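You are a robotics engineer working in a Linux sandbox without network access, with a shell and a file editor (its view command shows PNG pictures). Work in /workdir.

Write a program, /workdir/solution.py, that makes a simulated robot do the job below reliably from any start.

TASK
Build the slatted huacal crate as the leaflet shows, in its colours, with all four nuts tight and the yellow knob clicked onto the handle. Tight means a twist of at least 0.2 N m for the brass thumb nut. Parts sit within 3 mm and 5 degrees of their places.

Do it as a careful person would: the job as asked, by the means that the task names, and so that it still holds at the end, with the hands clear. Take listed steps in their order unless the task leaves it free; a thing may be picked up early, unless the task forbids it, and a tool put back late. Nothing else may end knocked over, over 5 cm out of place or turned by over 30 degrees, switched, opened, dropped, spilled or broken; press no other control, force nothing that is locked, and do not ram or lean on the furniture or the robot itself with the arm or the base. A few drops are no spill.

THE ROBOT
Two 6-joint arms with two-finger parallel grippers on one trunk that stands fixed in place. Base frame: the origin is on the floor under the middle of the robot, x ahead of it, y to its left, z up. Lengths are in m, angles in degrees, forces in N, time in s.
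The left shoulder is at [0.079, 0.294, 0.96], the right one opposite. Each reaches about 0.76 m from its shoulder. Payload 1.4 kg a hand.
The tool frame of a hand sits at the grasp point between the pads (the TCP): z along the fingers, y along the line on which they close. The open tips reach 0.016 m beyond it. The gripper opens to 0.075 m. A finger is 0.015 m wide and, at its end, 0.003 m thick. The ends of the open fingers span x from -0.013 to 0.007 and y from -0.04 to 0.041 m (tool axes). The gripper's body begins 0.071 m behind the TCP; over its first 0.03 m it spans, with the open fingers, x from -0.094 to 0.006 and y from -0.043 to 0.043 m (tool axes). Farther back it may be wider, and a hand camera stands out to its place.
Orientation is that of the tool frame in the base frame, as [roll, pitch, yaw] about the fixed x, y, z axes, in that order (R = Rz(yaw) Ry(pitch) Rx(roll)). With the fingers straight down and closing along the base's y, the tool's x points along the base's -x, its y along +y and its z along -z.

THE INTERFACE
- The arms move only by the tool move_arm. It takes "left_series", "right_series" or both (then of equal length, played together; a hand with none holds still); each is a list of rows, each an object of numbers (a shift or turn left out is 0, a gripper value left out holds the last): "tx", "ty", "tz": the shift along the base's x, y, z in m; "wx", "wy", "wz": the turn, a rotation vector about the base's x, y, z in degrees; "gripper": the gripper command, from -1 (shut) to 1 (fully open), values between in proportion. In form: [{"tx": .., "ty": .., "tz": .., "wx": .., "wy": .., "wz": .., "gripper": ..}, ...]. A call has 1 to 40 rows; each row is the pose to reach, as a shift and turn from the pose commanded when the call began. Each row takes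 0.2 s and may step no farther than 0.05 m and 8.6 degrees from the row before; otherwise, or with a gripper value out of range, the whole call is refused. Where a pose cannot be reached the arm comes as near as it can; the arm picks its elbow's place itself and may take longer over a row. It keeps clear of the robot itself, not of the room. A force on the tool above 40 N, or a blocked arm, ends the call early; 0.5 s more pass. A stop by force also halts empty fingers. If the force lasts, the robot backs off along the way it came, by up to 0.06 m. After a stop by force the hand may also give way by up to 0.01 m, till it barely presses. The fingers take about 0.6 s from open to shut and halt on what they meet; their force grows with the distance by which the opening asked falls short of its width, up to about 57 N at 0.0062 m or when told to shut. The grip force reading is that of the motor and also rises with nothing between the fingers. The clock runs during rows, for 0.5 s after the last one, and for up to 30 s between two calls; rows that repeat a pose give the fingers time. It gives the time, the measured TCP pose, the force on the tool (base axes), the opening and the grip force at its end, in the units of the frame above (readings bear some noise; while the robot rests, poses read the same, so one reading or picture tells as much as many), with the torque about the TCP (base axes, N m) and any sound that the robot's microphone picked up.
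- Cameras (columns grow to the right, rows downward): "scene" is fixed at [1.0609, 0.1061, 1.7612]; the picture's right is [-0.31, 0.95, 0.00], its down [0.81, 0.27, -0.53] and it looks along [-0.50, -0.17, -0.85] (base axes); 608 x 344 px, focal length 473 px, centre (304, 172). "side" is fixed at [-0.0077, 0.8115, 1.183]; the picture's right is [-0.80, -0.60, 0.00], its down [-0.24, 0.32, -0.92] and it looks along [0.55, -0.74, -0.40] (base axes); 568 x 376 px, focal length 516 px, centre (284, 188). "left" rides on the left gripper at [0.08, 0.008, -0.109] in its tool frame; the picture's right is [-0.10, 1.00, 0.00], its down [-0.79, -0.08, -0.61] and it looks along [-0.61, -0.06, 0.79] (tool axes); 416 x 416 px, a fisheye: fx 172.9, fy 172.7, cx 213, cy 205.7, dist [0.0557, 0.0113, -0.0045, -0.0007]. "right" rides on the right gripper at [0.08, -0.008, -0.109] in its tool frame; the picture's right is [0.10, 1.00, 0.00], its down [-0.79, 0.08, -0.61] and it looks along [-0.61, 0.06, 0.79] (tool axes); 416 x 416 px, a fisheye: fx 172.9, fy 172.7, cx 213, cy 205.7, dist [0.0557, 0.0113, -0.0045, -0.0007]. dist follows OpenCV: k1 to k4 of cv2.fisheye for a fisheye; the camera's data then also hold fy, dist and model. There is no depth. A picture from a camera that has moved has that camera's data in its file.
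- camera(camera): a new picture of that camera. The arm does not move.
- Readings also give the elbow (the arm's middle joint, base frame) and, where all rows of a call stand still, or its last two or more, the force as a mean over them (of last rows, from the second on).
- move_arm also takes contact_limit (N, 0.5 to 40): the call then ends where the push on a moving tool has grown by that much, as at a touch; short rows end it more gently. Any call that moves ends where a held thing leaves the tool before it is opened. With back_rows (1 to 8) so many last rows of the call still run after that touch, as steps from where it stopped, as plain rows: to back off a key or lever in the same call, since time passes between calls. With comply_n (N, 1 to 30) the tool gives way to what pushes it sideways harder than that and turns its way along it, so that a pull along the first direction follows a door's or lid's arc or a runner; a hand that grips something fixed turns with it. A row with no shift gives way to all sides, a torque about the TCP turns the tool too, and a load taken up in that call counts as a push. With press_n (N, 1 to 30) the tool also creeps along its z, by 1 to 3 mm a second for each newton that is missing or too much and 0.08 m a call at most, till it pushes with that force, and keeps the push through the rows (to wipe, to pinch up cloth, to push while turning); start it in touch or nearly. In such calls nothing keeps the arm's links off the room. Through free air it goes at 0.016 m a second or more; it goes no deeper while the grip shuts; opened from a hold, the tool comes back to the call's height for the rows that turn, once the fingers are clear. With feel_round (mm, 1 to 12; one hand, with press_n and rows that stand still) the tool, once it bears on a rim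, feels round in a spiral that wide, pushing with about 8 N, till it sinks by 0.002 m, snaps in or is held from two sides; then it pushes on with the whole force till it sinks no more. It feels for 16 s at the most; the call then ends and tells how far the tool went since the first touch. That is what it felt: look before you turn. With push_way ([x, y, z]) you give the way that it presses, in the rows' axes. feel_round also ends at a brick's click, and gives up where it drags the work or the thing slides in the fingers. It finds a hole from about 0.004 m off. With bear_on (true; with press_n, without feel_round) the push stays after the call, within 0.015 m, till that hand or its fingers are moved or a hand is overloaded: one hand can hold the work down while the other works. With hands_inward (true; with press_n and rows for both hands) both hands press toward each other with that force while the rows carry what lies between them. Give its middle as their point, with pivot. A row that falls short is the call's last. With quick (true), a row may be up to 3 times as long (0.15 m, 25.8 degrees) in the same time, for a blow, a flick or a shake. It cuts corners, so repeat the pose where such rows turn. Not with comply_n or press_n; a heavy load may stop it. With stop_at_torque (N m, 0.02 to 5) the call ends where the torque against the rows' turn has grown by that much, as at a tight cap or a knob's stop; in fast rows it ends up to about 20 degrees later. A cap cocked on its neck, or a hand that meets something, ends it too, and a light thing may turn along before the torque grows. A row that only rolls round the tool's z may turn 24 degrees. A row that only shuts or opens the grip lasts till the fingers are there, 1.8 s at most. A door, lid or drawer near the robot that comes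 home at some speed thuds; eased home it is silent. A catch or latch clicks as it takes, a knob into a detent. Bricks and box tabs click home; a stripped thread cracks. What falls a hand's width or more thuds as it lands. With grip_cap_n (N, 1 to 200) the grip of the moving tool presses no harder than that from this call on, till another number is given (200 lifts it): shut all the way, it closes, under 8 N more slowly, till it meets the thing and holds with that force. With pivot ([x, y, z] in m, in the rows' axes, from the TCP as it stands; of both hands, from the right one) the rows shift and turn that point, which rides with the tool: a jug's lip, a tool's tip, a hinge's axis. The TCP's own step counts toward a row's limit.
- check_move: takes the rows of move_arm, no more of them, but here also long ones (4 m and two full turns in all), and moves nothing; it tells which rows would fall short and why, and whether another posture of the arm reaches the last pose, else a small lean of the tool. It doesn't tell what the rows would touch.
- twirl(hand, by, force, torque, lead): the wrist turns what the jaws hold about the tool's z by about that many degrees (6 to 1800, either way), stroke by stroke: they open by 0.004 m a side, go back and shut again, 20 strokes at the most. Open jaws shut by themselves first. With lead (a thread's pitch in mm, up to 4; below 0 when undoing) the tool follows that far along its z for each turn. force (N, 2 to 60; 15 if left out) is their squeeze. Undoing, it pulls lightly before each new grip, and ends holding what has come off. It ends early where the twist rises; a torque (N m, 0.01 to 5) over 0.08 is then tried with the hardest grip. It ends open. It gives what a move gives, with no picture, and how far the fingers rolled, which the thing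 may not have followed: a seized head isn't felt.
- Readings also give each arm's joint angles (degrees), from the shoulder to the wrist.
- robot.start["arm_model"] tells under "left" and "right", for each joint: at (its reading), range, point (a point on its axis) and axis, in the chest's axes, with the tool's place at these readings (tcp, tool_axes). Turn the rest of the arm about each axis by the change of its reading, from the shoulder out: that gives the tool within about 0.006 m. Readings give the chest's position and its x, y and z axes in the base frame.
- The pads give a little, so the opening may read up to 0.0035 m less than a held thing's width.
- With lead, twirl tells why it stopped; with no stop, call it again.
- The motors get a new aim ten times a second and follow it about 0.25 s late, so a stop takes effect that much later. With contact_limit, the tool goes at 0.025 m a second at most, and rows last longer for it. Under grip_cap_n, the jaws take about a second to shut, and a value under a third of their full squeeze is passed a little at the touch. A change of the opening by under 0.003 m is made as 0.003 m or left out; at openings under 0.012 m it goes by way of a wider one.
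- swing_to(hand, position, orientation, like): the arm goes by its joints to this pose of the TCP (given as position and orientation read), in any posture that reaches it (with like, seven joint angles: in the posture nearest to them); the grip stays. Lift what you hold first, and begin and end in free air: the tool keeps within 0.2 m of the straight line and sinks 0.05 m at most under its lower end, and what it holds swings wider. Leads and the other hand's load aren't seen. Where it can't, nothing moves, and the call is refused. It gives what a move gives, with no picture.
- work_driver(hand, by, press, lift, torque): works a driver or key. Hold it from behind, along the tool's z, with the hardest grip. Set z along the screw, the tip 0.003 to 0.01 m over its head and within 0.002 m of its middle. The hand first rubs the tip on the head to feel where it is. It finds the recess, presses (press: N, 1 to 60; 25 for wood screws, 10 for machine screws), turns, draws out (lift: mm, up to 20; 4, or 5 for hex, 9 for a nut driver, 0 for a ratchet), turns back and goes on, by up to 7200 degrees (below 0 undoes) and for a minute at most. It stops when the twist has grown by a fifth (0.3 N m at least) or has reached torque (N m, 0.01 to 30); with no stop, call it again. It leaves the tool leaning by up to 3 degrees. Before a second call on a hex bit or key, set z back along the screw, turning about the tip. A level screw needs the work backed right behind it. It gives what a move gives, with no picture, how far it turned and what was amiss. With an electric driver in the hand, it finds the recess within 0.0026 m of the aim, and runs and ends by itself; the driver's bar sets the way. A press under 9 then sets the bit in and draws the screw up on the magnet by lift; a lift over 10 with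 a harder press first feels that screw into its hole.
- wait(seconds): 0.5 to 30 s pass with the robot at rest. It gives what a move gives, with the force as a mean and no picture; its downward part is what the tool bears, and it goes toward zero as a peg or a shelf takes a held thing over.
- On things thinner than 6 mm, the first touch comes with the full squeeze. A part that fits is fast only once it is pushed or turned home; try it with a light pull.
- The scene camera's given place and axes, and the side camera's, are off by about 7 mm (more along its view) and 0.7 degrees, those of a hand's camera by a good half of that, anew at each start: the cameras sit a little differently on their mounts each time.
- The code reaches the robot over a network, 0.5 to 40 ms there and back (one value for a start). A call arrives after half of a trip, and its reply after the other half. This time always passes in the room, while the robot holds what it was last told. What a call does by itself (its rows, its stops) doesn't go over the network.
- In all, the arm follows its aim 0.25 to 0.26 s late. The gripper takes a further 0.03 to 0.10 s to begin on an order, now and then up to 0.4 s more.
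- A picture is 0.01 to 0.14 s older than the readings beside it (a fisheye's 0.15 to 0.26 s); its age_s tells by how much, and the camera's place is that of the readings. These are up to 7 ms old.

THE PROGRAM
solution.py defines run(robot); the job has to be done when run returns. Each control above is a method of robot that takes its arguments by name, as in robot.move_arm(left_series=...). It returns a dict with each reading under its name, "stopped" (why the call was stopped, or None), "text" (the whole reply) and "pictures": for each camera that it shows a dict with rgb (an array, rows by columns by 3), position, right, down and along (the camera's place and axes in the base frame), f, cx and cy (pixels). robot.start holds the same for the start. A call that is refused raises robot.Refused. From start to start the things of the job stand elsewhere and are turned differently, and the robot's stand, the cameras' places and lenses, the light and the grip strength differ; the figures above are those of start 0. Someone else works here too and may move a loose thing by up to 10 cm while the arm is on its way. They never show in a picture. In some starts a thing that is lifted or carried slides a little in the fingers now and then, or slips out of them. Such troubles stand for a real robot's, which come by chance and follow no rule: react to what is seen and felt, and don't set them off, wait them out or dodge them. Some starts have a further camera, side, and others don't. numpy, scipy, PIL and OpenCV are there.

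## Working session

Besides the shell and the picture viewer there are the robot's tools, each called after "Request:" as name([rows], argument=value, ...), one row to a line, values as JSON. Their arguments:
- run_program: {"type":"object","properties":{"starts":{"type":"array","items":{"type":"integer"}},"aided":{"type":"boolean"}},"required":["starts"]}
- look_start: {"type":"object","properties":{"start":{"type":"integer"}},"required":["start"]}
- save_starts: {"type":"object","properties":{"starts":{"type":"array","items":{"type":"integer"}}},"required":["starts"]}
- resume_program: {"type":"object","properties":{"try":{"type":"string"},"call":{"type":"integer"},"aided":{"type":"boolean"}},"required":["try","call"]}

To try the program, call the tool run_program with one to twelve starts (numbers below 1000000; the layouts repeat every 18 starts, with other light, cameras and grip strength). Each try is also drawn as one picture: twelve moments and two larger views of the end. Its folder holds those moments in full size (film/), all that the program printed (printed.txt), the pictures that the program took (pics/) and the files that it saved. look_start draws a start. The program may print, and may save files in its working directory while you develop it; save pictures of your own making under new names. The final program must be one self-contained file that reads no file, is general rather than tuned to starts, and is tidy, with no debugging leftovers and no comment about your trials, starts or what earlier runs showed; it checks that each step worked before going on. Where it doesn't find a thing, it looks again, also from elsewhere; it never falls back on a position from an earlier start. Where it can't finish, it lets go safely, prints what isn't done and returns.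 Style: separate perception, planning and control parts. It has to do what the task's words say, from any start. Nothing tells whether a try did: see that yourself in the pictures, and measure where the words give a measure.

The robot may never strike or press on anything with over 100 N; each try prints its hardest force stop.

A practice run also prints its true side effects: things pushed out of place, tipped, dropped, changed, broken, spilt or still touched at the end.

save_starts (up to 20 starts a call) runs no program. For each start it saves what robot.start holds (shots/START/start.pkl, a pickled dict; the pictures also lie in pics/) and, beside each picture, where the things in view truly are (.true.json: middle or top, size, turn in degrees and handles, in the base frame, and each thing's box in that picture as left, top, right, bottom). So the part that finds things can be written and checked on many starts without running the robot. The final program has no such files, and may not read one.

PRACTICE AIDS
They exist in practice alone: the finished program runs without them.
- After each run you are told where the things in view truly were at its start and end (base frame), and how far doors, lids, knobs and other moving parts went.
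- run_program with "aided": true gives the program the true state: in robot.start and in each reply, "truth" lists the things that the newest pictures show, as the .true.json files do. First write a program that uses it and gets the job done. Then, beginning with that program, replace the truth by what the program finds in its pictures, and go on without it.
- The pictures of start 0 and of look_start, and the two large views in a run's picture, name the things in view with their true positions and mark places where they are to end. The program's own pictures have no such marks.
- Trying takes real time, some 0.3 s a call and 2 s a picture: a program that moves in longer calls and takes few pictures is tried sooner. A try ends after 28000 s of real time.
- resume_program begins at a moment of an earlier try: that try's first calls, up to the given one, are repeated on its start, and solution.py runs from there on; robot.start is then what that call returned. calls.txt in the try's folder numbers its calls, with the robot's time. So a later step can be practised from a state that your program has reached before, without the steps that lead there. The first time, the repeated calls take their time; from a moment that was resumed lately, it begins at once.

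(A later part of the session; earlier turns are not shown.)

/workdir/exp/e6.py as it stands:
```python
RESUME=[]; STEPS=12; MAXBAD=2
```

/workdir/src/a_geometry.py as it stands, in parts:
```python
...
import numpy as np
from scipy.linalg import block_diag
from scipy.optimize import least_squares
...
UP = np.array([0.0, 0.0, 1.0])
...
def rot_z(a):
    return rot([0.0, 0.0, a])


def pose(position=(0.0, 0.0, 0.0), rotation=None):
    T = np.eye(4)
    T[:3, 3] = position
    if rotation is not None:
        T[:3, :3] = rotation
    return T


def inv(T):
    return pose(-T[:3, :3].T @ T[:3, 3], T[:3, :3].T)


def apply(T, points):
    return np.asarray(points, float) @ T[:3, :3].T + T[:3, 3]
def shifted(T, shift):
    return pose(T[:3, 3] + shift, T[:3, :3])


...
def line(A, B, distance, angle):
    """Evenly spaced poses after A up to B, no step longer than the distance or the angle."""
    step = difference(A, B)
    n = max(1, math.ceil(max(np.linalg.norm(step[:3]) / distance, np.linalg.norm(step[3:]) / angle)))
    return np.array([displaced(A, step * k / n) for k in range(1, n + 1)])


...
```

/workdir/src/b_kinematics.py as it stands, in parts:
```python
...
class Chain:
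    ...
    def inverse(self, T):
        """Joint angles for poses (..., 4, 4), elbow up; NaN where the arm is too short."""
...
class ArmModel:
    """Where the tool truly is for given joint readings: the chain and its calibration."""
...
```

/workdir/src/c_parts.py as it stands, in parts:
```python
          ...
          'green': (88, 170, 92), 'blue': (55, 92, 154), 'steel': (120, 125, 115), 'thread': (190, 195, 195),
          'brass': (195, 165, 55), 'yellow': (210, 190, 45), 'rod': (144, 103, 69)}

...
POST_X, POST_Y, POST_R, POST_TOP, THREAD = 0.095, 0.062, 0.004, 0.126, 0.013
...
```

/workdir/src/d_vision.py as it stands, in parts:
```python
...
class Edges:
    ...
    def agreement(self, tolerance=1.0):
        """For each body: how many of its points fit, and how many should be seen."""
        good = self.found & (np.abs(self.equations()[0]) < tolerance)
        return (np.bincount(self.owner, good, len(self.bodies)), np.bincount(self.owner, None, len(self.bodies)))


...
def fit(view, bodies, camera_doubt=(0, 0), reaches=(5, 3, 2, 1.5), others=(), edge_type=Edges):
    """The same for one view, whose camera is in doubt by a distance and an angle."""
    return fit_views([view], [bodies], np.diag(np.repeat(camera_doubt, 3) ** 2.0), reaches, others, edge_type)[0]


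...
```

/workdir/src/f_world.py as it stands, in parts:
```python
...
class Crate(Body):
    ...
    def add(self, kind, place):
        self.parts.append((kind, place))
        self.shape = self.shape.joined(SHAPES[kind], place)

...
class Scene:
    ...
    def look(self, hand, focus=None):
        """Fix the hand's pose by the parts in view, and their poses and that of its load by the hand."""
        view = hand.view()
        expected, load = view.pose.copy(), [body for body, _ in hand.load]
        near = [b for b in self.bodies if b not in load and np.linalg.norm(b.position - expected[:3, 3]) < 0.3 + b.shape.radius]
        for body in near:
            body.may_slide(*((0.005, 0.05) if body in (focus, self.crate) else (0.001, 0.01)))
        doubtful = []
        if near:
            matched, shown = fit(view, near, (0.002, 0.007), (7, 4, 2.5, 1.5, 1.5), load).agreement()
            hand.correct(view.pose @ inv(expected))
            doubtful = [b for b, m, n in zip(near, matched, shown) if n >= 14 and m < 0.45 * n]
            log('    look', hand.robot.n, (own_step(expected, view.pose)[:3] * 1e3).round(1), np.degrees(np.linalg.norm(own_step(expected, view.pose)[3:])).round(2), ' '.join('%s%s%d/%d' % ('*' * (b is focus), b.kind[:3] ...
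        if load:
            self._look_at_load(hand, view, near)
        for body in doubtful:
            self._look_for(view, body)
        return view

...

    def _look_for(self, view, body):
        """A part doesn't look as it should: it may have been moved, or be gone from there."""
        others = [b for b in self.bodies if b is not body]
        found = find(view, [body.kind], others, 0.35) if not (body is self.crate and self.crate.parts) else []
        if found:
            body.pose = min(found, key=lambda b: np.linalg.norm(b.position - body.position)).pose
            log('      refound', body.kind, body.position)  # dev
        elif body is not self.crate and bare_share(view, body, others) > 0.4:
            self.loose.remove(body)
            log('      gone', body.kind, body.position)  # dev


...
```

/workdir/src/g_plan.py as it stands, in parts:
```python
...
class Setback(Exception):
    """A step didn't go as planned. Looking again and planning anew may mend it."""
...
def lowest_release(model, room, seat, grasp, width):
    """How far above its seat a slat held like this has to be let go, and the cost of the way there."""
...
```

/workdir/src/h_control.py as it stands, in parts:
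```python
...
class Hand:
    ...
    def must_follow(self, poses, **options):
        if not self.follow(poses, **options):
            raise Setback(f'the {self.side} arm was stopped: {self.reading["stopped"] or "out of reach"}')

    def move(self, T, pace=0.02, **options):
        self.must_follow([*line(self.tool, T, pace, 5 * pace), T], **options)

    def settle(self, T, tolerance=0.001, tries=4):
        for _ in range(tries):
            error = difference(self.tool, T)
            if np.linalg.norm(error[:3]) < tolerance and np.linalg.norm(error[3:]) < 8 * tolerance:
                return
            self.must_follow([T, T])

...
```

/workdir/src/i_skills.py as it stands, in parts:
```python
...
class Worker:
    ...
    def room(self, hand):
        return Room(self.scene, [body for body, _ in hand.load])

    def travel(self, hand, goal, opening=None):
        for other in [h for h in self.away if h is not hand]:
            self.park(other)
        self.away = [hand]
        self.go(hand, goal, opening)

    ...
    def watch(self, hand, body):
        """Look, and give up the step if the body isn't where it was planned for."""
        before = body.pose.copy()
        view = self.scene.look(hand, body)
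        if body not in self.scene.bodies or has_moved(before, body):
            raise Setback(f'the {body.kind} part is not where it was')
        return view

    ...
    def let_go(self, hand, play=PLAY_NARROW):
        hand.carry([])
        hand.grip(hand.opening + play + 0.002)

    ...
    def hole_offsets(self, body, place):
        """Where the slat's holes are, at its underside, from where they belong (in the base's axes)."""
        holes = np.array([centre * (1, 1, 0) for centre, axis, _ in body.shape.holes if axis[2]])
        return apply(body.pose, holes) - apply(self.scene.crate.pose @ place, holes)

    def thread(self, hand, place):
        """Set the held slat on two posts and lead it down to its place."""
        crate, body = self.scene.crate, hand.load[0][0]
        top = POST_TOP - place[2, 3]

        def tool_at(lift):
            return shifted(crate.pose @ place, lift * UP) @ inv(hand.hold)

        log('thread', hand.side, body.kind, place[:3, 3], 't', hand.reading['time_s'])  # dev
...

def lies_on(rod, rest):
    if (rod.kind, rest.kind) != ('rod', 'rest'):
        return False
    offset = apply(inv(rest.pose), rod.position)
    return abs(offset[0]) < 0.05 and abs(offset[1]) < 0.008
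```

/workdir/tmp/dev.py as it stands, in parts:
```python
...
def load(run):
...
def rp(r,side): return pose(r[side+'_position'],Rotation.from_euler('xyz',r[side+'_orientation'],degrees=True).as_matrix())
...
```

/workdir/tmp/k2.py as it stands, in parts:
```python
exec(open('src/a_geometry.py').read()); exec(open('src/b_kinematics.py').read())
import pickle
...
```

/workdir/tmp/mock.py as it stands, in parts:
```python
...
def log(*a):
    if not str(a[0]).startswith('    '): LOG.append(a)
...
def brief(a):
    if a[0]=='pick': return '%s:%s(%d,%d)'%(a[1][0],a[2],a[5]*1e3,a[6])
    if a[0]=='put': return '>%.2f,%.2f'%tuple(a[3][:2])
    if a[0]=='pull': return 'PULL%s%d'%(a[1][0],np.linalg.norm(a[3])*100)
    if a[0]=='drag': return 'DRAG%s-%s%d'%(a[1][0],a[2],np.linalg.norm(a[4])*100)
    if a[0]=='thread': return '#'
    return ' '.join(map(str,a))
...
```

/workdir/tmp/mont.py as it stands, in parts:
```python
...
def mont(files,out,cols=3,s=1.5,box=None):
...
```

```bash
cd /workdir; cat runs/009_start9/dev.txt | cut -c1-170 | tail -50
```

```text
    look 67 [ 0.4  0.  -0.6] 0.24 
      load 14/36 [ 1.4 -0.1 -0.2] [-0.  -8.4 -0. ]
    look 73 [ 0.3 -0.7 -0.5] 0.19 *nut46/54
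== step 2 call 73 cpu 17
pull right [ 0.426 -0.015  0.818] [-0.0869 -0.0233  0.    ] from [0.5372 0.0056 0.7643] to [ 0.4496 -0.0146  0.7922] t 80.1
    look 76 [-0.4 -0.5  0.1] 0.3 *flo312/369
    look 79 [-0.5 -0.1  0.5] 0.09 *flo279/328
    look 90 [ 0.7  0.  -0.3] 0.18 *flo323/380
    now [ 0.4581 -0.0137  0.758 ]
== step 3 call 90 cpu 18
pull left [0.484 0.097 0.818] [-0.0869 -0.0233  0.    ] from [ 0.4581 -0.0137  0.758 ] to [ 0.4185 -0.0382  1.1792] t 108.3
    look 93 [-1.5 -0.3 -0.6] 0.32 *flo295/370
    look 95 [-1.6  0.1  0.4] 0.18 *flo287/363
    look 104 [0.9 0.9 0.2] 0.36 *flo302/379
    now [ 0.4134 -0.034   1.0644]
== step 4 call 104 cpu 20
pull left [0.405 0.079 0.818] [-0.09  0.    0.  ] from [ 0.4134 -0.034   1.0644] to [ 0.3696 -0.0204  1.4922] t 148.9
    look 106 [-1.  -0.4 -0.2] 0.3 *flo304/377
    look 109 [ 0.3 -0.3  0.7] 0.15 *flo288/371
    look 120 [0.5 0.1 0. ] 0.2 *flo309/371
    now [ 0.3698 -0.0234  1.4252]
== step 5 call 120 cpu 21
pull right [ 0.417 -0.126  0.818] [0.02   0.0346 0.    ] from [ 0.3698 -0.0234  1.4252] to [0.3731 0.0017 1.595 ] t 132.5
    look 123 [ 1.3  0.3 -0.7] 0.14 *flo335/413
    look 125 [-0.3  0.1  0.5] 0.14 *flo324/396
    look 134 [ 0.1 -0.5 -0.1] 0.05 *flo329/398
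    now [ 0.3755 -0.0032  1.5485]
== step 6 call 134 cpu 22
pick right short [ 0.559 -0.273  0.74 ] grasp 0.0 25.0 True t 187.3
    look 136 [ 0.6 -0.4 -0.4] 0.37 flo0/0 *sho107/108
    look 139 [0.8 0.1 0. ] 0.14 flo0/0 *sho109/110
    at [0.2 0.3 0.2]
    width 0.0211 0.022
thread right short [0.095 0.    0.015] t 202.7
    look 149 [-0.5 -1.5  1.7] 0.27 *flo231/313
      load 62/72 [ 1.1 -0.2 -0.3] [-0. -0. -0.]
    look 153 [-0.6  0.2  0.9] 0.22 *flo228/306
      load 64/70 [ 0. -0.  0.] [-0. -0.  0.]
    over [ 1.  -1.2  3.7  1.  -1.5  3.6]
    look 157 [ 0.1 -0.2  0.3] 0.02 *flo228/308
      load 62/70 [-0. -0. -0.] [-0. -0.  0.]
    over [-1.  -0.4  2.3 -1.  -0.3  1.5]
    look 159 [0.2 0.3 0.1] 0.1 *flo237/305
      load 63/70 [0.2 0.  0.2] [-0.  -0.1 -0. ]
    over [-0.6  0.   2.7 -0.6 -0.1  2.8]
    look 161 [-0.   0.1 -0.1] 0.09 *flo239/295
      load 62/70 [-0.5 -0.1 -0.3] [-0.   0.2 -0. ]
    down 0 [ 0.3  0.8 -9.7  0.3  0.7 -8.7]
SETBACK the right arm was stopped: stopped in row 1 (right hand): the arm was blocked; the commanded pose is now the measured one
== end call 164
```

View /workdir/runs/009_start1/film.png

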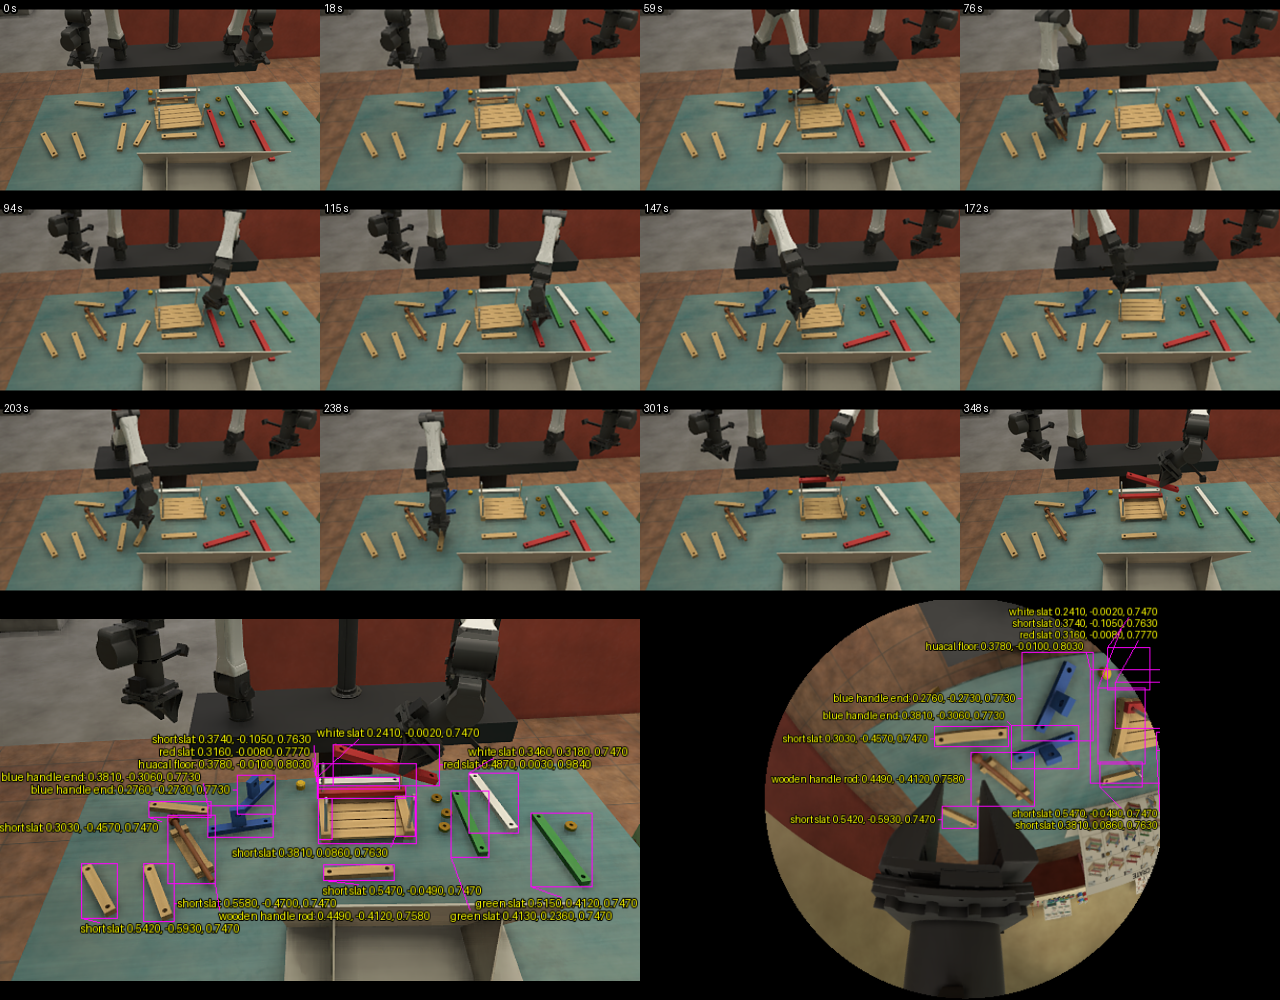

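```bash
cd /workdir; cat > tmp/calls.py <<'EOF'
exec(open('/workdir/tmp/dev.py').read())
run,a,b=sys.argv[1],int(sys.argv[2]),int(sys.argv[3])
L=load(run); M={s:ArmModel(s) for s in ('left','right')}
for n,name,kw,r in L:
    if not a<=n<=b or name=='camera' or name=='start': continue
    side='left' if 'left_series' in kw or kw.get('hand')=='left' else 'right'
    rows=kw.get(side+'_series',[{}]); l=rows[-1]
    T=rp(r,side); q=np.degrees(M[side].chain.inverse(T))
    print(n,side[0],len(rows),'cmd',np.array([l.get(k,0)*1e3 for k in('tx','ty','tz')]).round(1),np.array([l.get(k,0) for k in('wx','wy','wz')]).round(1),'pos',(T[:3,3]*1e3).round(1),'q',q.round(1),'F',np.round(r[side+'_force'],0),'w %.1f'%(r[side+'_grip_width']*1e3),'t %.1f'%r['time_s'],r['stopped'] or '', r['text'].split('time_s')[0][:int(sys.argv[4])] if len(sys.argv)>4 else '')
EOF
python tmp/calls.py 009_start1 262 288; python tmp/calls.py 009_start9 150 164
```

```text
262 l 2 cmd [-1.1 -0.4 -0.1] [0.1 0.1 0. ] pos [576.1 180.1 761.6] q [-10.   62.5  59.7  44.5  22.8  61.9] F [ 0. -1. -0.] w 37.8 t 325.5  
263 l 1 cmd [0. 0. 0.] [0. 0. 0.] pos [575.7 180.2 762.3] q [-10.   62.4  59.7  44.7  22.9  61.9] F [ 4. -0. -0.] w 21.0 t 326.4  
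264 l 2 cmd [0. 0. 0.] [0. 0. 0.] pos [575.8 180.  761.6] q [-10.   62.6  59.4  44.9  22.8  61.8] F [-1.  0.  0.] w 21.0 t 327.4  
265 l 4 cmd [-0.  -0.3 16.1] [-0.   0.2 -0. ] pos [572.5 180.4 768.6] q [-10.   62.3  58.2  47.4  22.9  61.9] F [-3.  1. -1.] w 21.0 t 328.7  
266 l 3 cmd [-2.1  6.9 26.6] [ 0.1  0.3 -0. ] pos [568.3 184.3 793.7] q [-9.7 59.6 57.6 51.5 22.9 62. ] F [-1.  0. -0.] w 21.0 t 329.8  
267 l 12 cmd [-131.6 -168.4  118. ] [ -0.9  -1.6 -16.2] pos [440.   19.1 916.7] q [-33.2  36.4  71.1  56.2  21.3  54.4] F [-1.  1. -0.] w 21.0 t 332.9  
269 l 2 cmd [  0.2  -2.1 -17.7] [-0.3  0.1 -0.6] pos [441.8  17.  904.7] q [-33.3  36.6  73.6  52.8  21.3  54.7] F [1. 0. 0.] w 21.0 t 333.9  
270 l 2 cmd [-1.6 -0.5 -4.7] [-0.   0.6 -0.1] pos [440.   15.6 899.7] q [-33.4  36.9  74.2  52.1  21.7  54.7] F [ 0. -0.  0.] w 21.0 t 334.9  
271 l 2 cmd [-0.4  0.5 -1.2] [0.1 0.3 0. ] pos [439.6  15.9 897.5] q [-33.4  37.4  73.9  52.5  21.7  54.6] F [ 0.  1. -1.] w 21.0 t 335.8  
273 l 2 cmd [ 1.8 -0.  -2.7] [-0.5  0.1  0.1] pos [441.4  15.1 896.4] q [-33.1  37.3  74.4  51.6  22.3  54.7] F [ 0. -0. -0.] w 21.0 t 336.9  
274 l 2 cmd [-0.1  0.6 -1. ] [0.2 0.2 0. ] pos [440.7  15.7 893.8] q [-33.1  37.7  74.3  51.8  22.4  54.8] F [-0. -0.  0.] w 21.0 t 337.8  
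275 l 2 cmd [0.4 0.2 0.8] [ 0.  -0.1  0.1] pos [440.9  16.1 893.8] q [-33.1  37.7  74.3  51.7  22.4  54.7] F [-2.  0. -1.] w 21.0 t 338.7  
277 l 2 cmd [5.8 2.2 3.8] [-1.  -0.1 -0.1] pos [447.1  19.  896.9] q [-32.1  38.2  72.8  52.6  23.1  55.3] F [-1. -0. -0.] w 21.0 t 339.8  
278 l 2 cmd [-0.2 -0.5  0.7] [-0.2 -0.1 -0.2] pos [447.2  17.5 897.3] q [-32.3  38.2  72.8  52.5  23.1  55.6] F [ 3. -2.  1.] w 21.0 t 340.7  
279 l 2 cmd [-0.2  0.5  0.4] [-0.2  0.1  0.1] pos [446.5  18.6 895.8] q [-32.   38.2  73.1  52.4  23.8  55.7] F [-2.  1. -0.] w 21.0 t 341.7  
281 l 2 cmd [12.7 19.1 19.1] [-0.4 -0.3 -0.4] pos [459.9  37.5 914.4] q [-29.   37.8  69.7  56.8  24.8  59. ] F [-1. -0. -1.] w 21.0 t 342.8  
282 l 2 cmd [-0.4  0.   0.8] [ 0.2  0.2 -0.1] pos [459.1  37.7 917.5] q [-29.1  37.9  68.8  58.   24.8  59.3] F [ 1. -1. -0.] w 21.0 t 343.7  
283 l 2 cmd [ 0.2 -0.1 -1.4] [0.  0.1 0.1] pos [458.9  37.4 917.4] q [-29.1  37.9  68.8  57.9  24.8  59.2] F [-0. -0. -0.] w 21.0 t 344.6  
285 l 4 cmd [31.1  0.4 69.9] [-16.9   2.2  -2.2] pos [489.6  38.8 987.4] q [-21.7  42.5  49.6  70.   42.7  64.5] F [-4.  2. -2.] w 21.0 t 346.3  
286 l 2 cmd [ 0.4 -0.7 -0.5] [-0.2  0.2 -0.1] pos [490.   38.4 987.2] q [-21.8  42.8  49.2  70.3  42.7  64.6] F [-1.  0. -1.] w 21.0 t 347.2  
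287 l 2 cmd [ 0.1 -0.4 -0.4] [-0.2  0.2 -0.1] pos [490.6  37.6 986.8] q [-21.6  43.   49.   70.1  43.4  64.5] F [-2.  0. -1.] w 21.0 t 348.2  
150 r 2 cmd [  0.4   2.  -15.7] [-0.3  0.2  0.1] pos [379.3  87.9 900.8] q [53.4 46.7 56.9 61.2 20.2 52. ] F [-0.  1.  0.] w 21.1 t 208.4  
151 r 2 cmd [-0.1  0.3 -2.5] [-0.1  0.2  0. ] pos [379.1  88.1 895.5] q [53.4 47.5 56.7 61.2 20.2 52.1] F [-1. -1.  0.] w 21.1 t 209.3  
152 r 2 cmd [0.  0.1 1.2] [ 0.2 -0.   0. ] pos [379.   88.  893.1] q [53.4 47.3 57.5 60.4 20.2 52. ] F [-0.  1.  0.] w 21.1 t 210.2  
154 r 2 cmd [-1.1  1.2 -0.9] [ 0.3 -0.   0.1] pos [378.2  88.7 892.9] q [53.5 47.4 57.5 60.4 20.2 52.2] F [-1.  1.  0.] w 21.1 t 211.3  
155 r 2 cmd [-0.2  0.4  0.4] [ 0.3 -0.   0.1] pos [377.1  90.  891.5] q [53.6 47.3 57.9 60.  19.9 52.1] F [1. 2. 1.] w 21.1 t 212.2  
156 r 2 cmd [ 0.6 -0.5  1.4] [ 0.1 -0.2 -0.1] pos [376.9  89.  891.7] q [53.5 47.2 58.  60.1 19.8 52.1] F [ 1.  1. -1.] w 21.1 t 213.2  
158 r 2 cmd [0.5 0.2 0.6] [ 0.1 -0.2 -0. ] pos [377.2  89.4 892.3] q [53.6 46.7 58.8 59.3 20.1 52.2] F [ 0.  0. -0.] w 21.1 t 214.2  
160 r 7 cmd [  0.3   0.3 -14.9] [-0. -0.  0.] pos [377.7  89.9 880.5] q [53.6 46.7 61.6 56.2 20.1 52.3] F [ 0.  0. -0.] w 21.1 t 216.3  
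162 r 10 cmd [ -1.    0.9 -85.8] [-0.   0.2 -0.1] pos [378.5  90.  870.6] q [54.1 44.1 69.1 48.5 21.6 52. ] F [-6. -5. 25.] w 21.1 t 219.1  
163 r 20 cmd [ -0.8   0.3 -36.2] [-0.7  1.4 -0.1] pos [385.5 108.  864.6] q [54.5 46.1 67.6 44.9 21.3 51.9] F [-10.  -7.  31.] w 21.1 t 223.6  
164 r 9 cmd [ -0.5   0.2 -24. ] [-0.5  0.9 -0. ] pos [383.1  99.7 874.2] q [54.6 45.  67.1 47.9 22.5 51.5] F [ 1. -0.  1.] w 21.1 t 224.2 stopped in row 1 (right hand): the arm was blocked; the commanded pose is now the measured one 
```

```bash
cd /workdir; cat tmp/mont.py; ls runs/009_start9/film runs/009_start9/pics | tail -32; python - <<'EOF'
exec(open('/workdir/tmp/dev.py').read())
L=load('009_start9')
ims=[cv2.resize(list(r['pictures'].values())[0]['rgb'][...,::-1],None,fx=1.5,fy=1.5,interpolation=cv2.INTER_CUBIC) for n,name,kw,r in L if n in (159,161)]
f=sorted(glob.glob('/workdir/runs/009_start9/film/*'))
for p in f[-2:]:
    im=cv2.imread(p); ims.append(cv2.resize(im,None,fx=624/im.shape[1],fy=624/im.shape[1]))
mont(ims,'/workdir/tmp/a.png',2,1)
for n,name,kw,r in L[-6:]:
    if 'truth' in r: print(n,[t for t in r['truth'] if 'floor' in t['name'] or t['centre'][2]>.8] if isinstance(r['truth'],list) else r['truth'].keys())
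EOF
```

```text
import sys,cv2,numpy as np
def mont(files,out,cols=3,s=1.5,box=None):
    ims=[]
    for f in files:
        im=cv2.imread(f) if isinstance(f,str) else f
        if box: im=im[box[1]:box[3],box[0]:box[2]]
        im=cv2.resize(im,None,fx=s,fy=s,interpolation=cv2.INTER_CUBIC)
        if isinstance(f,str): cv2.putText(im,f.split('/')[-1][:-4],(3,14),0,.5,(0,255,255),1)
        ims.append(im)
    h=max(i.shape[0] for i in ims); w=max(i.shape[1] for i in ims)
    ims=[cv2.copyMakeBorder(i,0,h-i.shape[0],0,w-i.shape[1],0) for i in ims]
    while len(ims)%cols: ims.append(ims[0]*0)
    cv2.imwrite(out,np.vstack([np.hstack(ims[i:i+cols]) for i in range(0,len(ims),cols)]))
if __name__=='__main__':
    a=sys.argv; box=None
    if a[4].count(',')==3: box=[int(x) for x in a[4].split(',')]; a.pop(4)
    mont(a[4:],a[1],int(a[2]),float(a[3]),box)
111_left.json
111_left.png
113_left.json
113_left.png
124_left.json
124_left.png
126_left.json
126_left.png
129_left.json
129_left.png
142_left.json
142_left.png
146_right.json
146_right.png
148_right.json
148_right.png
158_right.json
158_right.png
160_right.json
160_right.png
163_right.json
163_right.png
175_right.json
175_right.png
179_right.json
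179_right.png
183_right.json
183_right.png
185_right.json
185_right.png
187_right.json
187_right.png
159 [{'name': 'huacal floor', 'centre': [0.377, -0.008, 0.803], 'size': [0.212, 0.146, 0.127], 'yaw': 88.0, 'tilt': 0, 'foot_top_z': [0.74, 0.867]}, {'name': 'short slat', 'centre': [0.38, 0.087, 0.877], 'size': [0.15, 0.022, 0.014], 'yaw': -2.0, 'tilt': 0, 'foot_top_z': [0.869, 0.884]}]
160 [{'name': 'huacal floor', 'centre': [0.377, -0.008, 0.803], 'size': [0.212, 0.146, 0.127], 'yaw': 88.0, 'tilt': 0, 'foot_top_z': [0.74, 0.867]}, {'name': 'short slat', 'centre': [0.38, 0.087, 0.865], 'size': [0.15, 0.022, 0.014], 'yaw': -2.0, 'tilt': 0, 'foot_top_z': [0.858, 0.872]}]
161 [{'name': 'huacal floor', 'centre': [0.377, -0.008, 0.803], 'size': [0.212, 0.146, 0.127], 'yaw': 88.0, 'tilt': 0, 'foot_top_z': [0.74, 0.867]}, {'name': 'short slat', 'centre': [0.38, 0.087, 0.865], 'size': [0.15, 0.022, 0.014], 'yaw': -2.0, 'tilt': 0, 'foot_top_z': [0.858, 0.872]}]
162 [{'name': 'huacal floor', 'centre': [0.377, -0.008, 0.803], 'size': [0.212, 0.146, 0.127], 'yaw': 88.0, 'tilt': 0, 'foot_top_z': [0.74, 0.867]}, {'name': 'short slat', 'centre': [0.381, 0.088, 0.86], 'size': [0.15, 0.022, 0.014], 'yaw': -2.0, 'tilt': 1, 'foot_top_z': [0.853, 0.867]}]
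163 [{'name': 'huacal floor', 'centre': [0.385, 0.006, 0.816], 'size': [0.212, 0.146, 0.127], 'yaw': 88.0, 'tilt': 7, 'foot_top_z': [0.74, 0.893]}, {'name': 'short slat', 'centre': [0.389, 0.107, 0.861], 'size': [0.15, 0.022, 0.014], 'yaw': -2.0, 'tilt': 3, 'foot_top_z': [0.853, 0.868]}]
164 [{'name': 'huacal floor', 'centre': [0.383, 0.002, 0.803], 'size': [0.212, 0.146, 0.127], 'yaw': 88.0, 'tilt': 0, 'foot_top_z': [0.74, 0.867]}, {'name': 'short slat', 'centre': [0.385, 0.098, 0.86], 'size': [0.15, 0.022, 0.014], 'yaw': -2.0, 'tilt': 1, 'foot_top_z': [0.852, 0.868]}]
```

```bash
cd /workdir; python - <<'EOF'
exec(open('/workdir/tmp/dev.py').read())
L=load('009_start1')
ims=[cv2.resize(list(r['pictures'].values())[0]['rgb'][...,::-1],None,fx=1.5,fy=1.5,interpolation=cv2.INTER_CUBIC) for n,name,kw,r in L if n in (67,210,212,246)]
mont(ims,'/workdir/tmp/a.png',2,1)
for n,name,kw,r in L:
    if n in (210,212): print(n,[(t['centre'],t['yaw']) for t in r['truth'] if 'red' in t['name']])
EOF
```

```text
210 [([0.654, 0.308, 0.747], 0.0), ([0.585, 0.149, 0.747], 104.0)]
212 [([0.664, 0.31, 0.747], 0.0), ([0.585, 0.149, 0.747], 104.0)]
```

View /workdir/tmp/a.png

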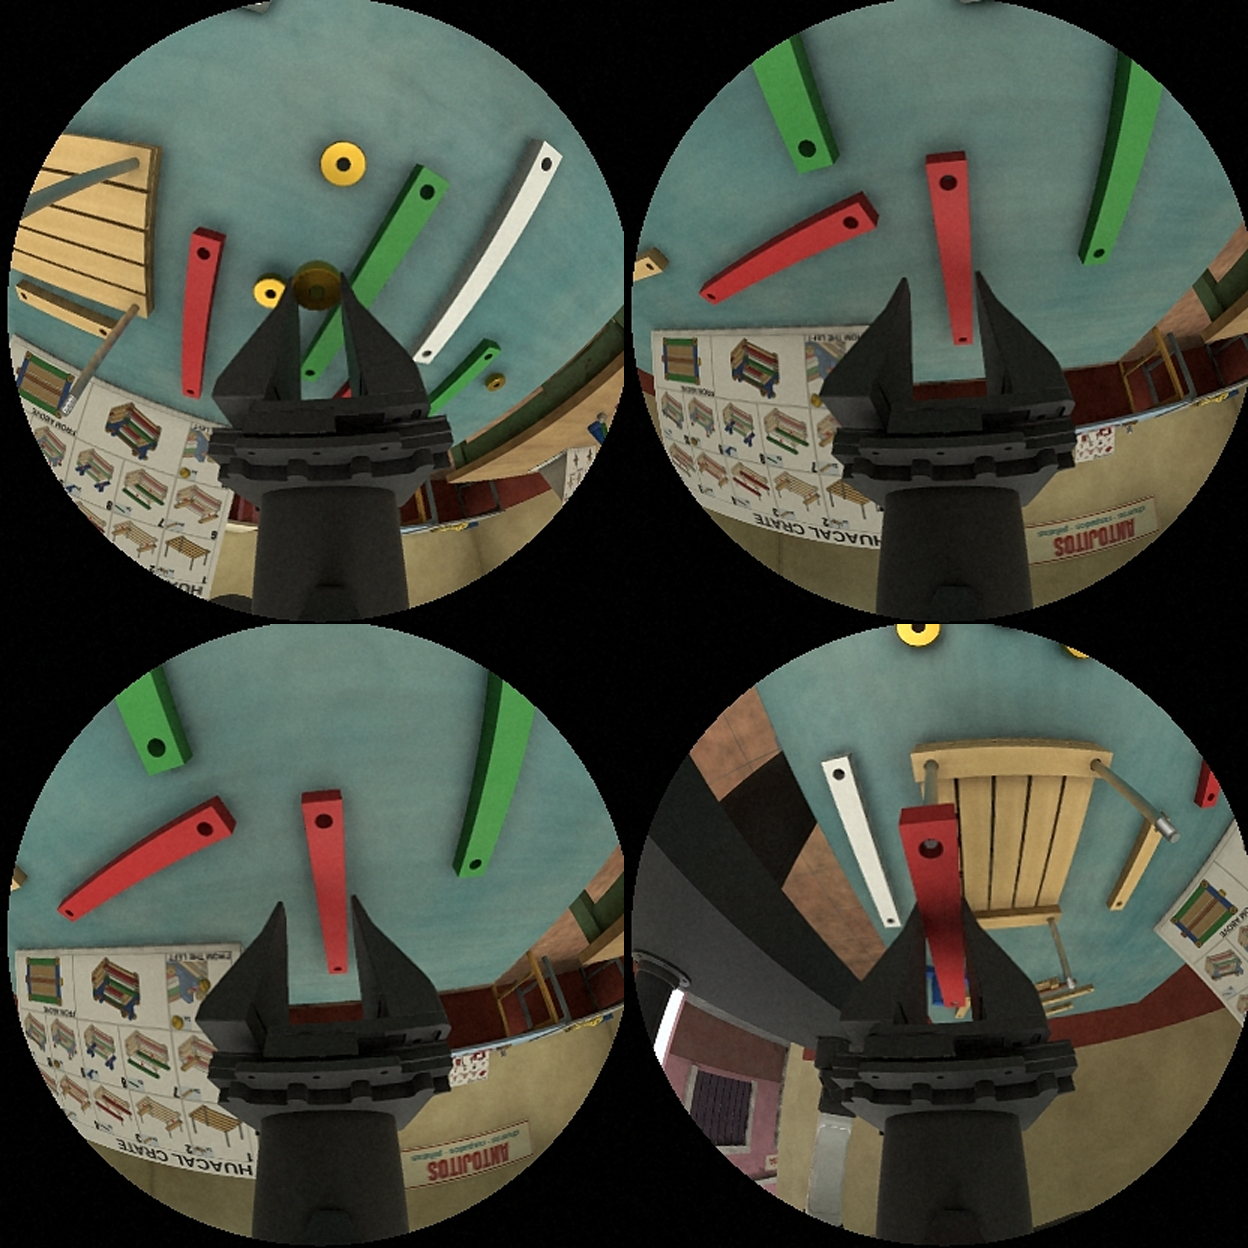

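```bash
cd /workdir; python - <<'EOF'
import re
def sub(f,a,b):
    s=open(f).read(); assert a in s,(f,a); open(f,'w').write(s.replace(a,b,1))
sub('src/a_geometry.py','''def inv(T):
    return pose(-T[:3, :3].T @ T[:3, 3], T[:3, :3].T)


''','')
sub('src/a_geometry.py','from scipy.linalg','from numpy.linalg import inv, norm\nfrom scipy.linalg')
sub('src/c_parts.py',"'brass': (195, 165, 55)","'brass': (140, 118, 38)")
sub('src/f_world.py','''doubtful = [b for b, m, n in zip(near, matched, shown) if n >= 14 and m < 0.45 * n]''','''doubtful = [(b, m) for b, m, n in zip(near, matched, shown) if n >= 14 and m < (0.75 if b is focus else 0.45) * n]''')
sub('src/f_world.py','or b in doubtful))','or b in dict(doubtful)))')
sub('src/f_world.py','''        for body in doubtful:
            self._look_for(view, body)''','''        for body, matched in doubtful:
            self._look_for(view, body, matched)''')
sub('src/f_world.py','''    def _look_for(self, view, body):''','''    def _look_for(self, view, body, matched):''')
sub('src/f_world.py','''        if found:
            body.pose =''','''        found = [b for b in found if fit(view, [b], reaches=(2, 1.5), others=others).agreement()[0][0] > 1.15 * matched]
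        if found:
            body.pose =''')
s=open('src/i_skills.py').read()
i=s.index('    def thread(self'); j=s.index('def lies_on')
s=s[:i]+'''    def tool_for(self, hand, place, lift):
        """The tool's pose that holds its load this high above a place on the crate."""
        return shifted(self.scene.crate.pose @ place, lift * UP) @ inv(hand.hold)

    def line_up(self, hand, place, lift):
        """Bring the load's holes over their posts at this height."""
        for _ in range(5):
            offsets = self.hole_offsets(hand.load[0][0], place) - lift * UP
            log('    over', (offsets * 1e3).round(1).ravel())  # dev
            if norm(offsets[:, :2], axis=1).max() < 0.0008 and np.abs(offsets[:, 2]).max() < 0.004:
                return
            T = self.tool_for(hand, place, lift + 0.004 * (norm(offsets, axis=1).max() > 0.01))
            hand.must_follow([T, T])
            hand.settle(T, 0.0008, 2)
            self.watch(hand, self.scene.crate)

    def pass_rim(self, hand, place, rim):
        """Lower the load past the posts' ends or shoulders, rubbing it to and fro where it is held up."""
        for attempt in range(4):
            self.line_up(hand, place, rim + 0.004)
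            for rub in (0.0, 0.003):
                below = self.tool_for(hand, place, rim - 0.009)
                way = rubbing(below, rub) if rub else line(hand.tool, below, 0.0025, 1)
                hand.must_follow([*way, below], touching=True)
                self.scene.look(hand, self.scene.crate)
                offsets = self.hole_offsets(hand.load[0][0], place) - rim * UP
                log('    down', attempt, rub, (offsets * 1e3).round(1).ravel())  # dev
                if offsets[:, 2].max() < -0.003 and np.abs(offsets[:, :2]).max() < 0.003:
                    return
            hand.move(shifted(hand.tool, (0.006 - offsets[:, 2].min()) * UP), 0.006)
            self.scene.look(hand, self.scene.crate)
        raise Setback('a slat would not go on the posts')

    def thread(self, hand, place):
        """Set the held slat on two posts and lead it down to its place."""
        crate, body = self.scene.crate, hand.load[0][0]
        top = POST_TOP - place[2, 3]
        log('thread', hand.side, body.kind, place[:3, 3], 't', hand.reading['time_s'])  # dev
        self.travel(hand, self.tool_for(hand, place, top + 0.022))
        self.watch(hand, crate)
        self.pass_rim(hand, place, top)
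        if top > THREAD + 0.005:
            self.pass_rim(hand, place, top - THREAD)
        drop, _ = lowest_release(hand.model, self.room(hand), crate.pose @ place, inv(hand.hold), hand.opening + 0.002)
        hand.move(self.tool_for(hand, place, drop - 0.002), 0.008, touching=True, contact_limit=15)
        log('    led', drop, (self.hole_offsets(body, place) * 1e3).round(1).ravel())  # dev
        self.let_go(hand)
        hand.move(shifted(hand.tool, (top + 0.012 - drop) * UP), 0.02)
        self.scene.loose.remove(body)
        crate.add(body.kind, place)
        self.scene.look(hand, crate)


def rubbing(T, size):
    """Poses that cross to and fro over a pose, level, in one direction after another."""
    return [shifted(T, size * math.sin(k * math.pi / 3) * rot_z(k * 0.13)[:, 0]) for k in range(1, 25)]


'''+s[j:]
open('src/i_skills.py','w').write(s)
for f in ['a_geometry','b_kinematics','c_parts','d_vision','e_detect','f_world','g_plan','h_control','i_skills','j_job']:
    p='src/%s.py'%f; t=open(p).read().replace('np.linalg.norm(','norm('); open(p,'w').write(t)
EOF
sed -i 's/STEPS=12; MAXBAD=2/STEPS=40; MAXBAD=4/' exp/e6.py; ./mk.sh src/[a-j]_*.py exp/base.py exp/run.py exp/e6.py; python tmp/mock.py 9; free -m
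```

```text
9 cpu 17 robot 465 r:rest(-70,10) >0.40,-0.44 l:nut(0,0) >0.40,0.30 PULLr9 PULLl16 r:short(0,25) # r:short(0,25) # l:red(5,18) # l:red(-5,18) # r:short(0,18) # r:short(0,25) # l:white(-5,18) # l:white(-5,18) # r:short(0,18) # r:short(0,39) # l:green(-5,18) # l:green(5,25) # r:blue(0,18) # r:blue(0,25) #
               total        used        free      shared  buff/cache   available
Mem:            3984         308        3569          13         327        3676
Swap:              0           0           0
```

Request:
run_program(starts=[1,9,0,11], aided=true)

```text
start 1: the program ran to its end; ended at 384 s after 310 calls; force stops 0; side effects: hu slat10 is still touched; picture: runs/010_start1/film.png
truly, at the start (base frame, m): huacal floor middle [0.43, -0.036, 0.803], turned -88.0 degrees; short slat middle [0.547, -0.049, 0.747], turned 89.0 degrees; short slat middle [0.527, -0.292, 0.747], turned -6.0 degrees; red slat middle [0.596, 0.294, 0.747], turned -1.0 degrees; red slat middle [0.511, 0.118, 0.747], turned -179.0 degrees; short slat middle [0.515, -0.205, 0.747], turned -24.0 degrees; short slat middle [0.558, -0.47, 0.747], turned 23.0 degrees; white slat middle [0.241, -0.002, 0.747], turned 87.0 degrees; white slat middle [0.346, 0.318, 0.747], turned 7.0 degrees; short slat middle [0.303, -0.457, 0.747], turned -104.0 degrees; short slat middle [0.542, -0.593, 0.747], turned 32.0 degrees; green slat middle [0.515, 0.412, 0.747], turned 4.0 degrees; green slat middle [0.413, 0.236, 0.747], turned -1.0 degrees; blue handle end middle [0.276, -0.273, 0.773], turned 146.0 degrees; blue handle end middle [0.381, -0.306, 0.773], turned -83.0 degrees; wooden handle rod middle [0.309, -0.051, 0.758], turned -180.0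 degrees
truly, at the end (base frame, m): huacal floor middle [0.378, -0.013, 0.803], turned -92.0 degrees; short slat middle [0.547, -0.049, 0.747], turned 89.0 degrees; short slat middle [0.376, -0.107, 0.763], turned -2.0 degrees; red slat middle [0.316, -0.011, 0.862], turned -92.0 degrees; red slat middle [0.585, 0.149, 0.747], turned 104.0 degrees; short slat middle [0.381, 0.083, 0.763], turned -2.0 degrees; short slat middle [0.558, -0.47, 0.747], turned 23.0 degrees; white slat middle [0.241, -0.002, 0.747], turned 87.0 degrees; white slat middle [0.346, 0.318, 0.747], turned 7.0 degrees; short slat middle [0.303, -0.457, 0.747], turned -104.0 degrees; short slat middle [0.542, -0.593, 0.747], turned 32.0 degrees; green slat middle [0.515, 0.412, 0.747], turned 4.0 degrees; green slat middle [0.413, 0.236, 0.747], turned -1.0 degrees; blue handle end middle [0.276, -0.273, 0.773], turned 146.0 degrees; blue handle end middle [0.381, -0.306, 0.773], turned -83.0 degrees; wooden handle rod middle [0.448, -0.412, 0.758], turned 118.0 degrees
setback 222 the red part is not where it was
setback 224 the red part is not where it was
setback 310 a slat would not go on the posts
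parts 2 calls 310

start 9: the program ran to its end; ended at 534 s after 437 calls; force stops 0; side effects: hu slat00 is still touched; picture: runs/010_start9/film.png
truly, at the start (base frame, m): huacal floor middle [0.537, -0.002, 0.803], turned 43.0 degrees; short slat middle [0.549, -0.172, 0.747], turned -2.0 degrees; short slat middle [0.554, -0.23, 0.747], turned -2.0 degrees; red slat middle [0.584, 0.317, 0.747], turned 4.0 degrees; red slat middle [0.529, 0.166, 0.747], turned -3.0 degrees; short slat middle [0.557, -0.28, 0.747], turned -3.0 degrees; short slat middle [0.537, -0.329, 0.747], turned 5.0 degrees; white slat middle [0.515, 0.218, 0.747], turned 0.0 degrees; white slat middle [0.545, 0.419, 0.747], turned 5.0 degrees; short slat middle [0.659, -0.413, 0.747], turned -176.0 degrees; short slat middle [0.478, -0.403, 0.747], turned -15.0 degrees; green slat middle [0.572, 0.52, 0.747], turned 162.0 degrees; green slat middle [0.537, 0.265, 0.747], turned 2.0 degrees; blue handle end middle [0.413, -0.257, 0.773], turned -105.0 degrees; blue handle end middle [0.346, -0.216, 0.773], turned 98.0 degrees; wooden handle rod middle [0.356, 0.092, 0.758], turned -172.0 degrees
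truly, at the end (base frame, m): huacal floor middle [0.373, -0.003, 0.803], turned 85.0 degrees; short slat middle [0.366, -0.096, 0.863], turned -5.0 degrees; short slat middle [0.554, -0.23, 0.747], turned -2.0 degrees; red slat middle [0.434, -0.008, 0.777], turned -94.0 degrees; red slat middle [0.312, 0.003, 0.777], turned -95.0 degrees; short slat middle [0.365, -0.097, 0.763], turned -5.0 degrees; short slat middle [0.537, -0.329, 0.747], turned 5.0 degrees; white slat middle [0.515, 0.218, 0.747], turned 0.0 degrees; white slat middle [0.545, 0.419, 0.747], turned 5.0 degrees; short slat middle [0.659, -0.413, 0.747], turned -176.0 degrees; short slat middle [0.38, 0.093, 0.763], turned -4.0 degrees; green slat middle [0.572, 0.52, 0.747], turned 162.0 degrees; green slat middle [0.537, 0.265, 0.747], turned 2.0 degrees; blue handle end middle [0.413, -0.257, 0.773], turned -105.0 degrees; blue handle end middle [0.346, -0.216, 0.773], turned 98.0 degrees; wooden handle rod middle [0.297, -0.323, 0.758], turned 0.0 degrees
setback 437 a slat would not go on the posts
parts 4 calls 437

start 0: the program ran to its end; ended at 665 s after 572 calls; force stops 0; side effects: hu slat31 is still touched; picture: runs/010_start0/film.png
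truly, at the start (base frame, m): huacal floor middle [0.626, -0.023, 0.803], turned 158.0 degrees; short slat middle [0.557, -0.194, 0.747], turned -10.0 degrees; short slat middle [0.665, -0.287, 0.747], turned 3.0 degrees; red slat middle [0.585, 0.278, 0.747], turned 2.0 degrees; red slat middle [0.565, 0.115, 0.747], turned 0.0 degrees; short slat middle [0.679, -0.33, 0.747], turned 180.0 degrees; short slat middle [0.6, -0.374, 0.747], turned 0.0 degrees; white slat middle [0.579, 0.165, 0.747], turned 3.0 degrees; white slat middle [0.55, 0.326, 0.747], turned -1.0 degrees; short slat middle [0.423, -0.298, 0.747], turned 178.0 degrees; short slat middle [0.523, -0.511, 0.747], turned 34.0 degrees; green slat middle [0.562, 0.407, 0.747], turned 3.0 degrees; green slat middle [0.565, 0.221, 0.747], turned 0.0 degrees; blue handle end middle [0.374, -0.446, 0.773], turned -76.0 degrees; blue handle end middle [0.595, -0.601, 0.773], turned 1.0 degrees; wooden handle rod middle [0.413, -0.071, 0.758], turned 168.0 degrees
truly, at the end (base frame, m): huacal floor middle [0.375, 0.008, 0.803], turned 95.0 degrees; short slat middle [0.366, 0.104, 0.763], turned 5.0 degrees; short slat middle [0.665, -0.287, 0.747], turned 3.0 degrees; red slat middle [0.437, 0.015, 0.777], turned -85.0 degrees; red slat middle [0.314, 0.002, 0.777], turned 95.0 degrees; short slat middle [0.679, -0.33, 0.747], turned 180.0 degrees; short slat middle [0.385, -0.086, 0.791], turned 6.0 degrees; white slat middle [0.579, 0.165, 0.747], turned 3.0 degrees; white slat middle [0.315, 0.004, 0.862], turned -85.0 degrees; short slat middle [0.384, -0.087, 0.763], turned -175.0 degrees; short slat middle [0.368, 0.104, 0.791], turned 5.0 degrees; green slat middle [0.562, 0.407, 0.747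], turned 3.0 degrees; green slat middle [0.565, 0.221, 0.747], turned 0.0 degrees; blue handle end middle [0.374, -0.446, 0.773], turned -76.0 degrees; blue handle end middle [0.595, -0.601, 0.773], turned 1.0 degrees; wooden handle rod middle [0.386, 0.463, 0.758], turned -164.0 degrees
setback 572 a slat would not go on the posts
parts 6 calls 572

start 11: the program ran to its end; ended at 446 s after 369 calls; force stops 0; side effects: hu slat10 is still touched; picture: runs/010_start11/film.png
truly, at the start (base frame, m): huacal floor middle [0.654, 0.134, 0.803], turned 93.0 degrees; short slat middle [0.68, -0.346, 0.747], turned 152.0 degrees; short slat middle [0.684, -0.113, 0.747], turned 7.0 degrees; red slat middle [0.412, 0.558, 0.747], turned 89.0 degrees; red slat middle [0.509, 0.179, 0.747], turned -106.0 degrees; short slat middle [0.6, -0.171, 0.747], turned 0.0 degrees; short slat middle [0.674, -0.237, 0.747], turned -7.0 degrees; white slat middle [0.565, 0.318, 0.747], turned 0.0 degrees; white slat middle [0.659, 0.471, 0.747], turned 5.0 degrees; short slat middle [0.511, -0.393, 0.747], turned 1.0 degrees; short slat middle [0.37, -0.192, 0.747], turned -95.0 degrees; green slat middle [0.565, 0.538, 0.747], turned 4.0 degrees; green slat middle [0.537, 0.375, 0.747], turned -1.0 degrees; blue handle end middle [0.47, -0.063, 0.773], turned -112.0 degrees; blue handle end middle [0.483, -0.229, 0.773], turned 80.0 degrees; wooden handle rod middle [0.379, 0.162, 0.758], turned 156.0 degrees
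truly, at the end (base frame, m): huacal floor middle [0.381, 0.007, 0.803], turned 87.0 degrees; short slat middle [0.68, -0.346, 0.747], turned 152.0 degrees; short slat middle [0.684, -0.113, 0.747], turned 7.0 degrees; red slat middle [0.32, 0.01, 0.865], turned -93.0 degrees; red slat middle [0.429, -0.472, 0.747], turned -179.0 degrees; short slat middle [0.386, 0.102, 0.763], turned -3.0 degrees; short slat middle [0.674, -0.237, 0.747], turned -7.0 degrees; white slat middle [0.565, 0.318, 0.747], turned 0.0 degrees; white slat middle [0.659, 0.471, 0.747], turned 5.0 degrees; short slat middle [0.375, -0.089, 0.763], turned -3.0 degrees; short slat middle [0.366, -0.256, 0.747], turned -120.0 degrees; green slat middle [0.565, 0.538, 0.747], turned 4.0 degrees; green slat middle [0.537, 0.375, 0.747], turned -1.0 degrees; blue handle end middle [0.356, 0.303, 0.773], turned -74.0 degrees; blue handle end middle [0.483, -0.229, 0.773], turned 80.0 degrees; wooden handle rod middle [0.39, -0.333, 0.758], turned 151.0 degrees
setback 369 a slat would not go on the posts
parts 2 calls 369
```

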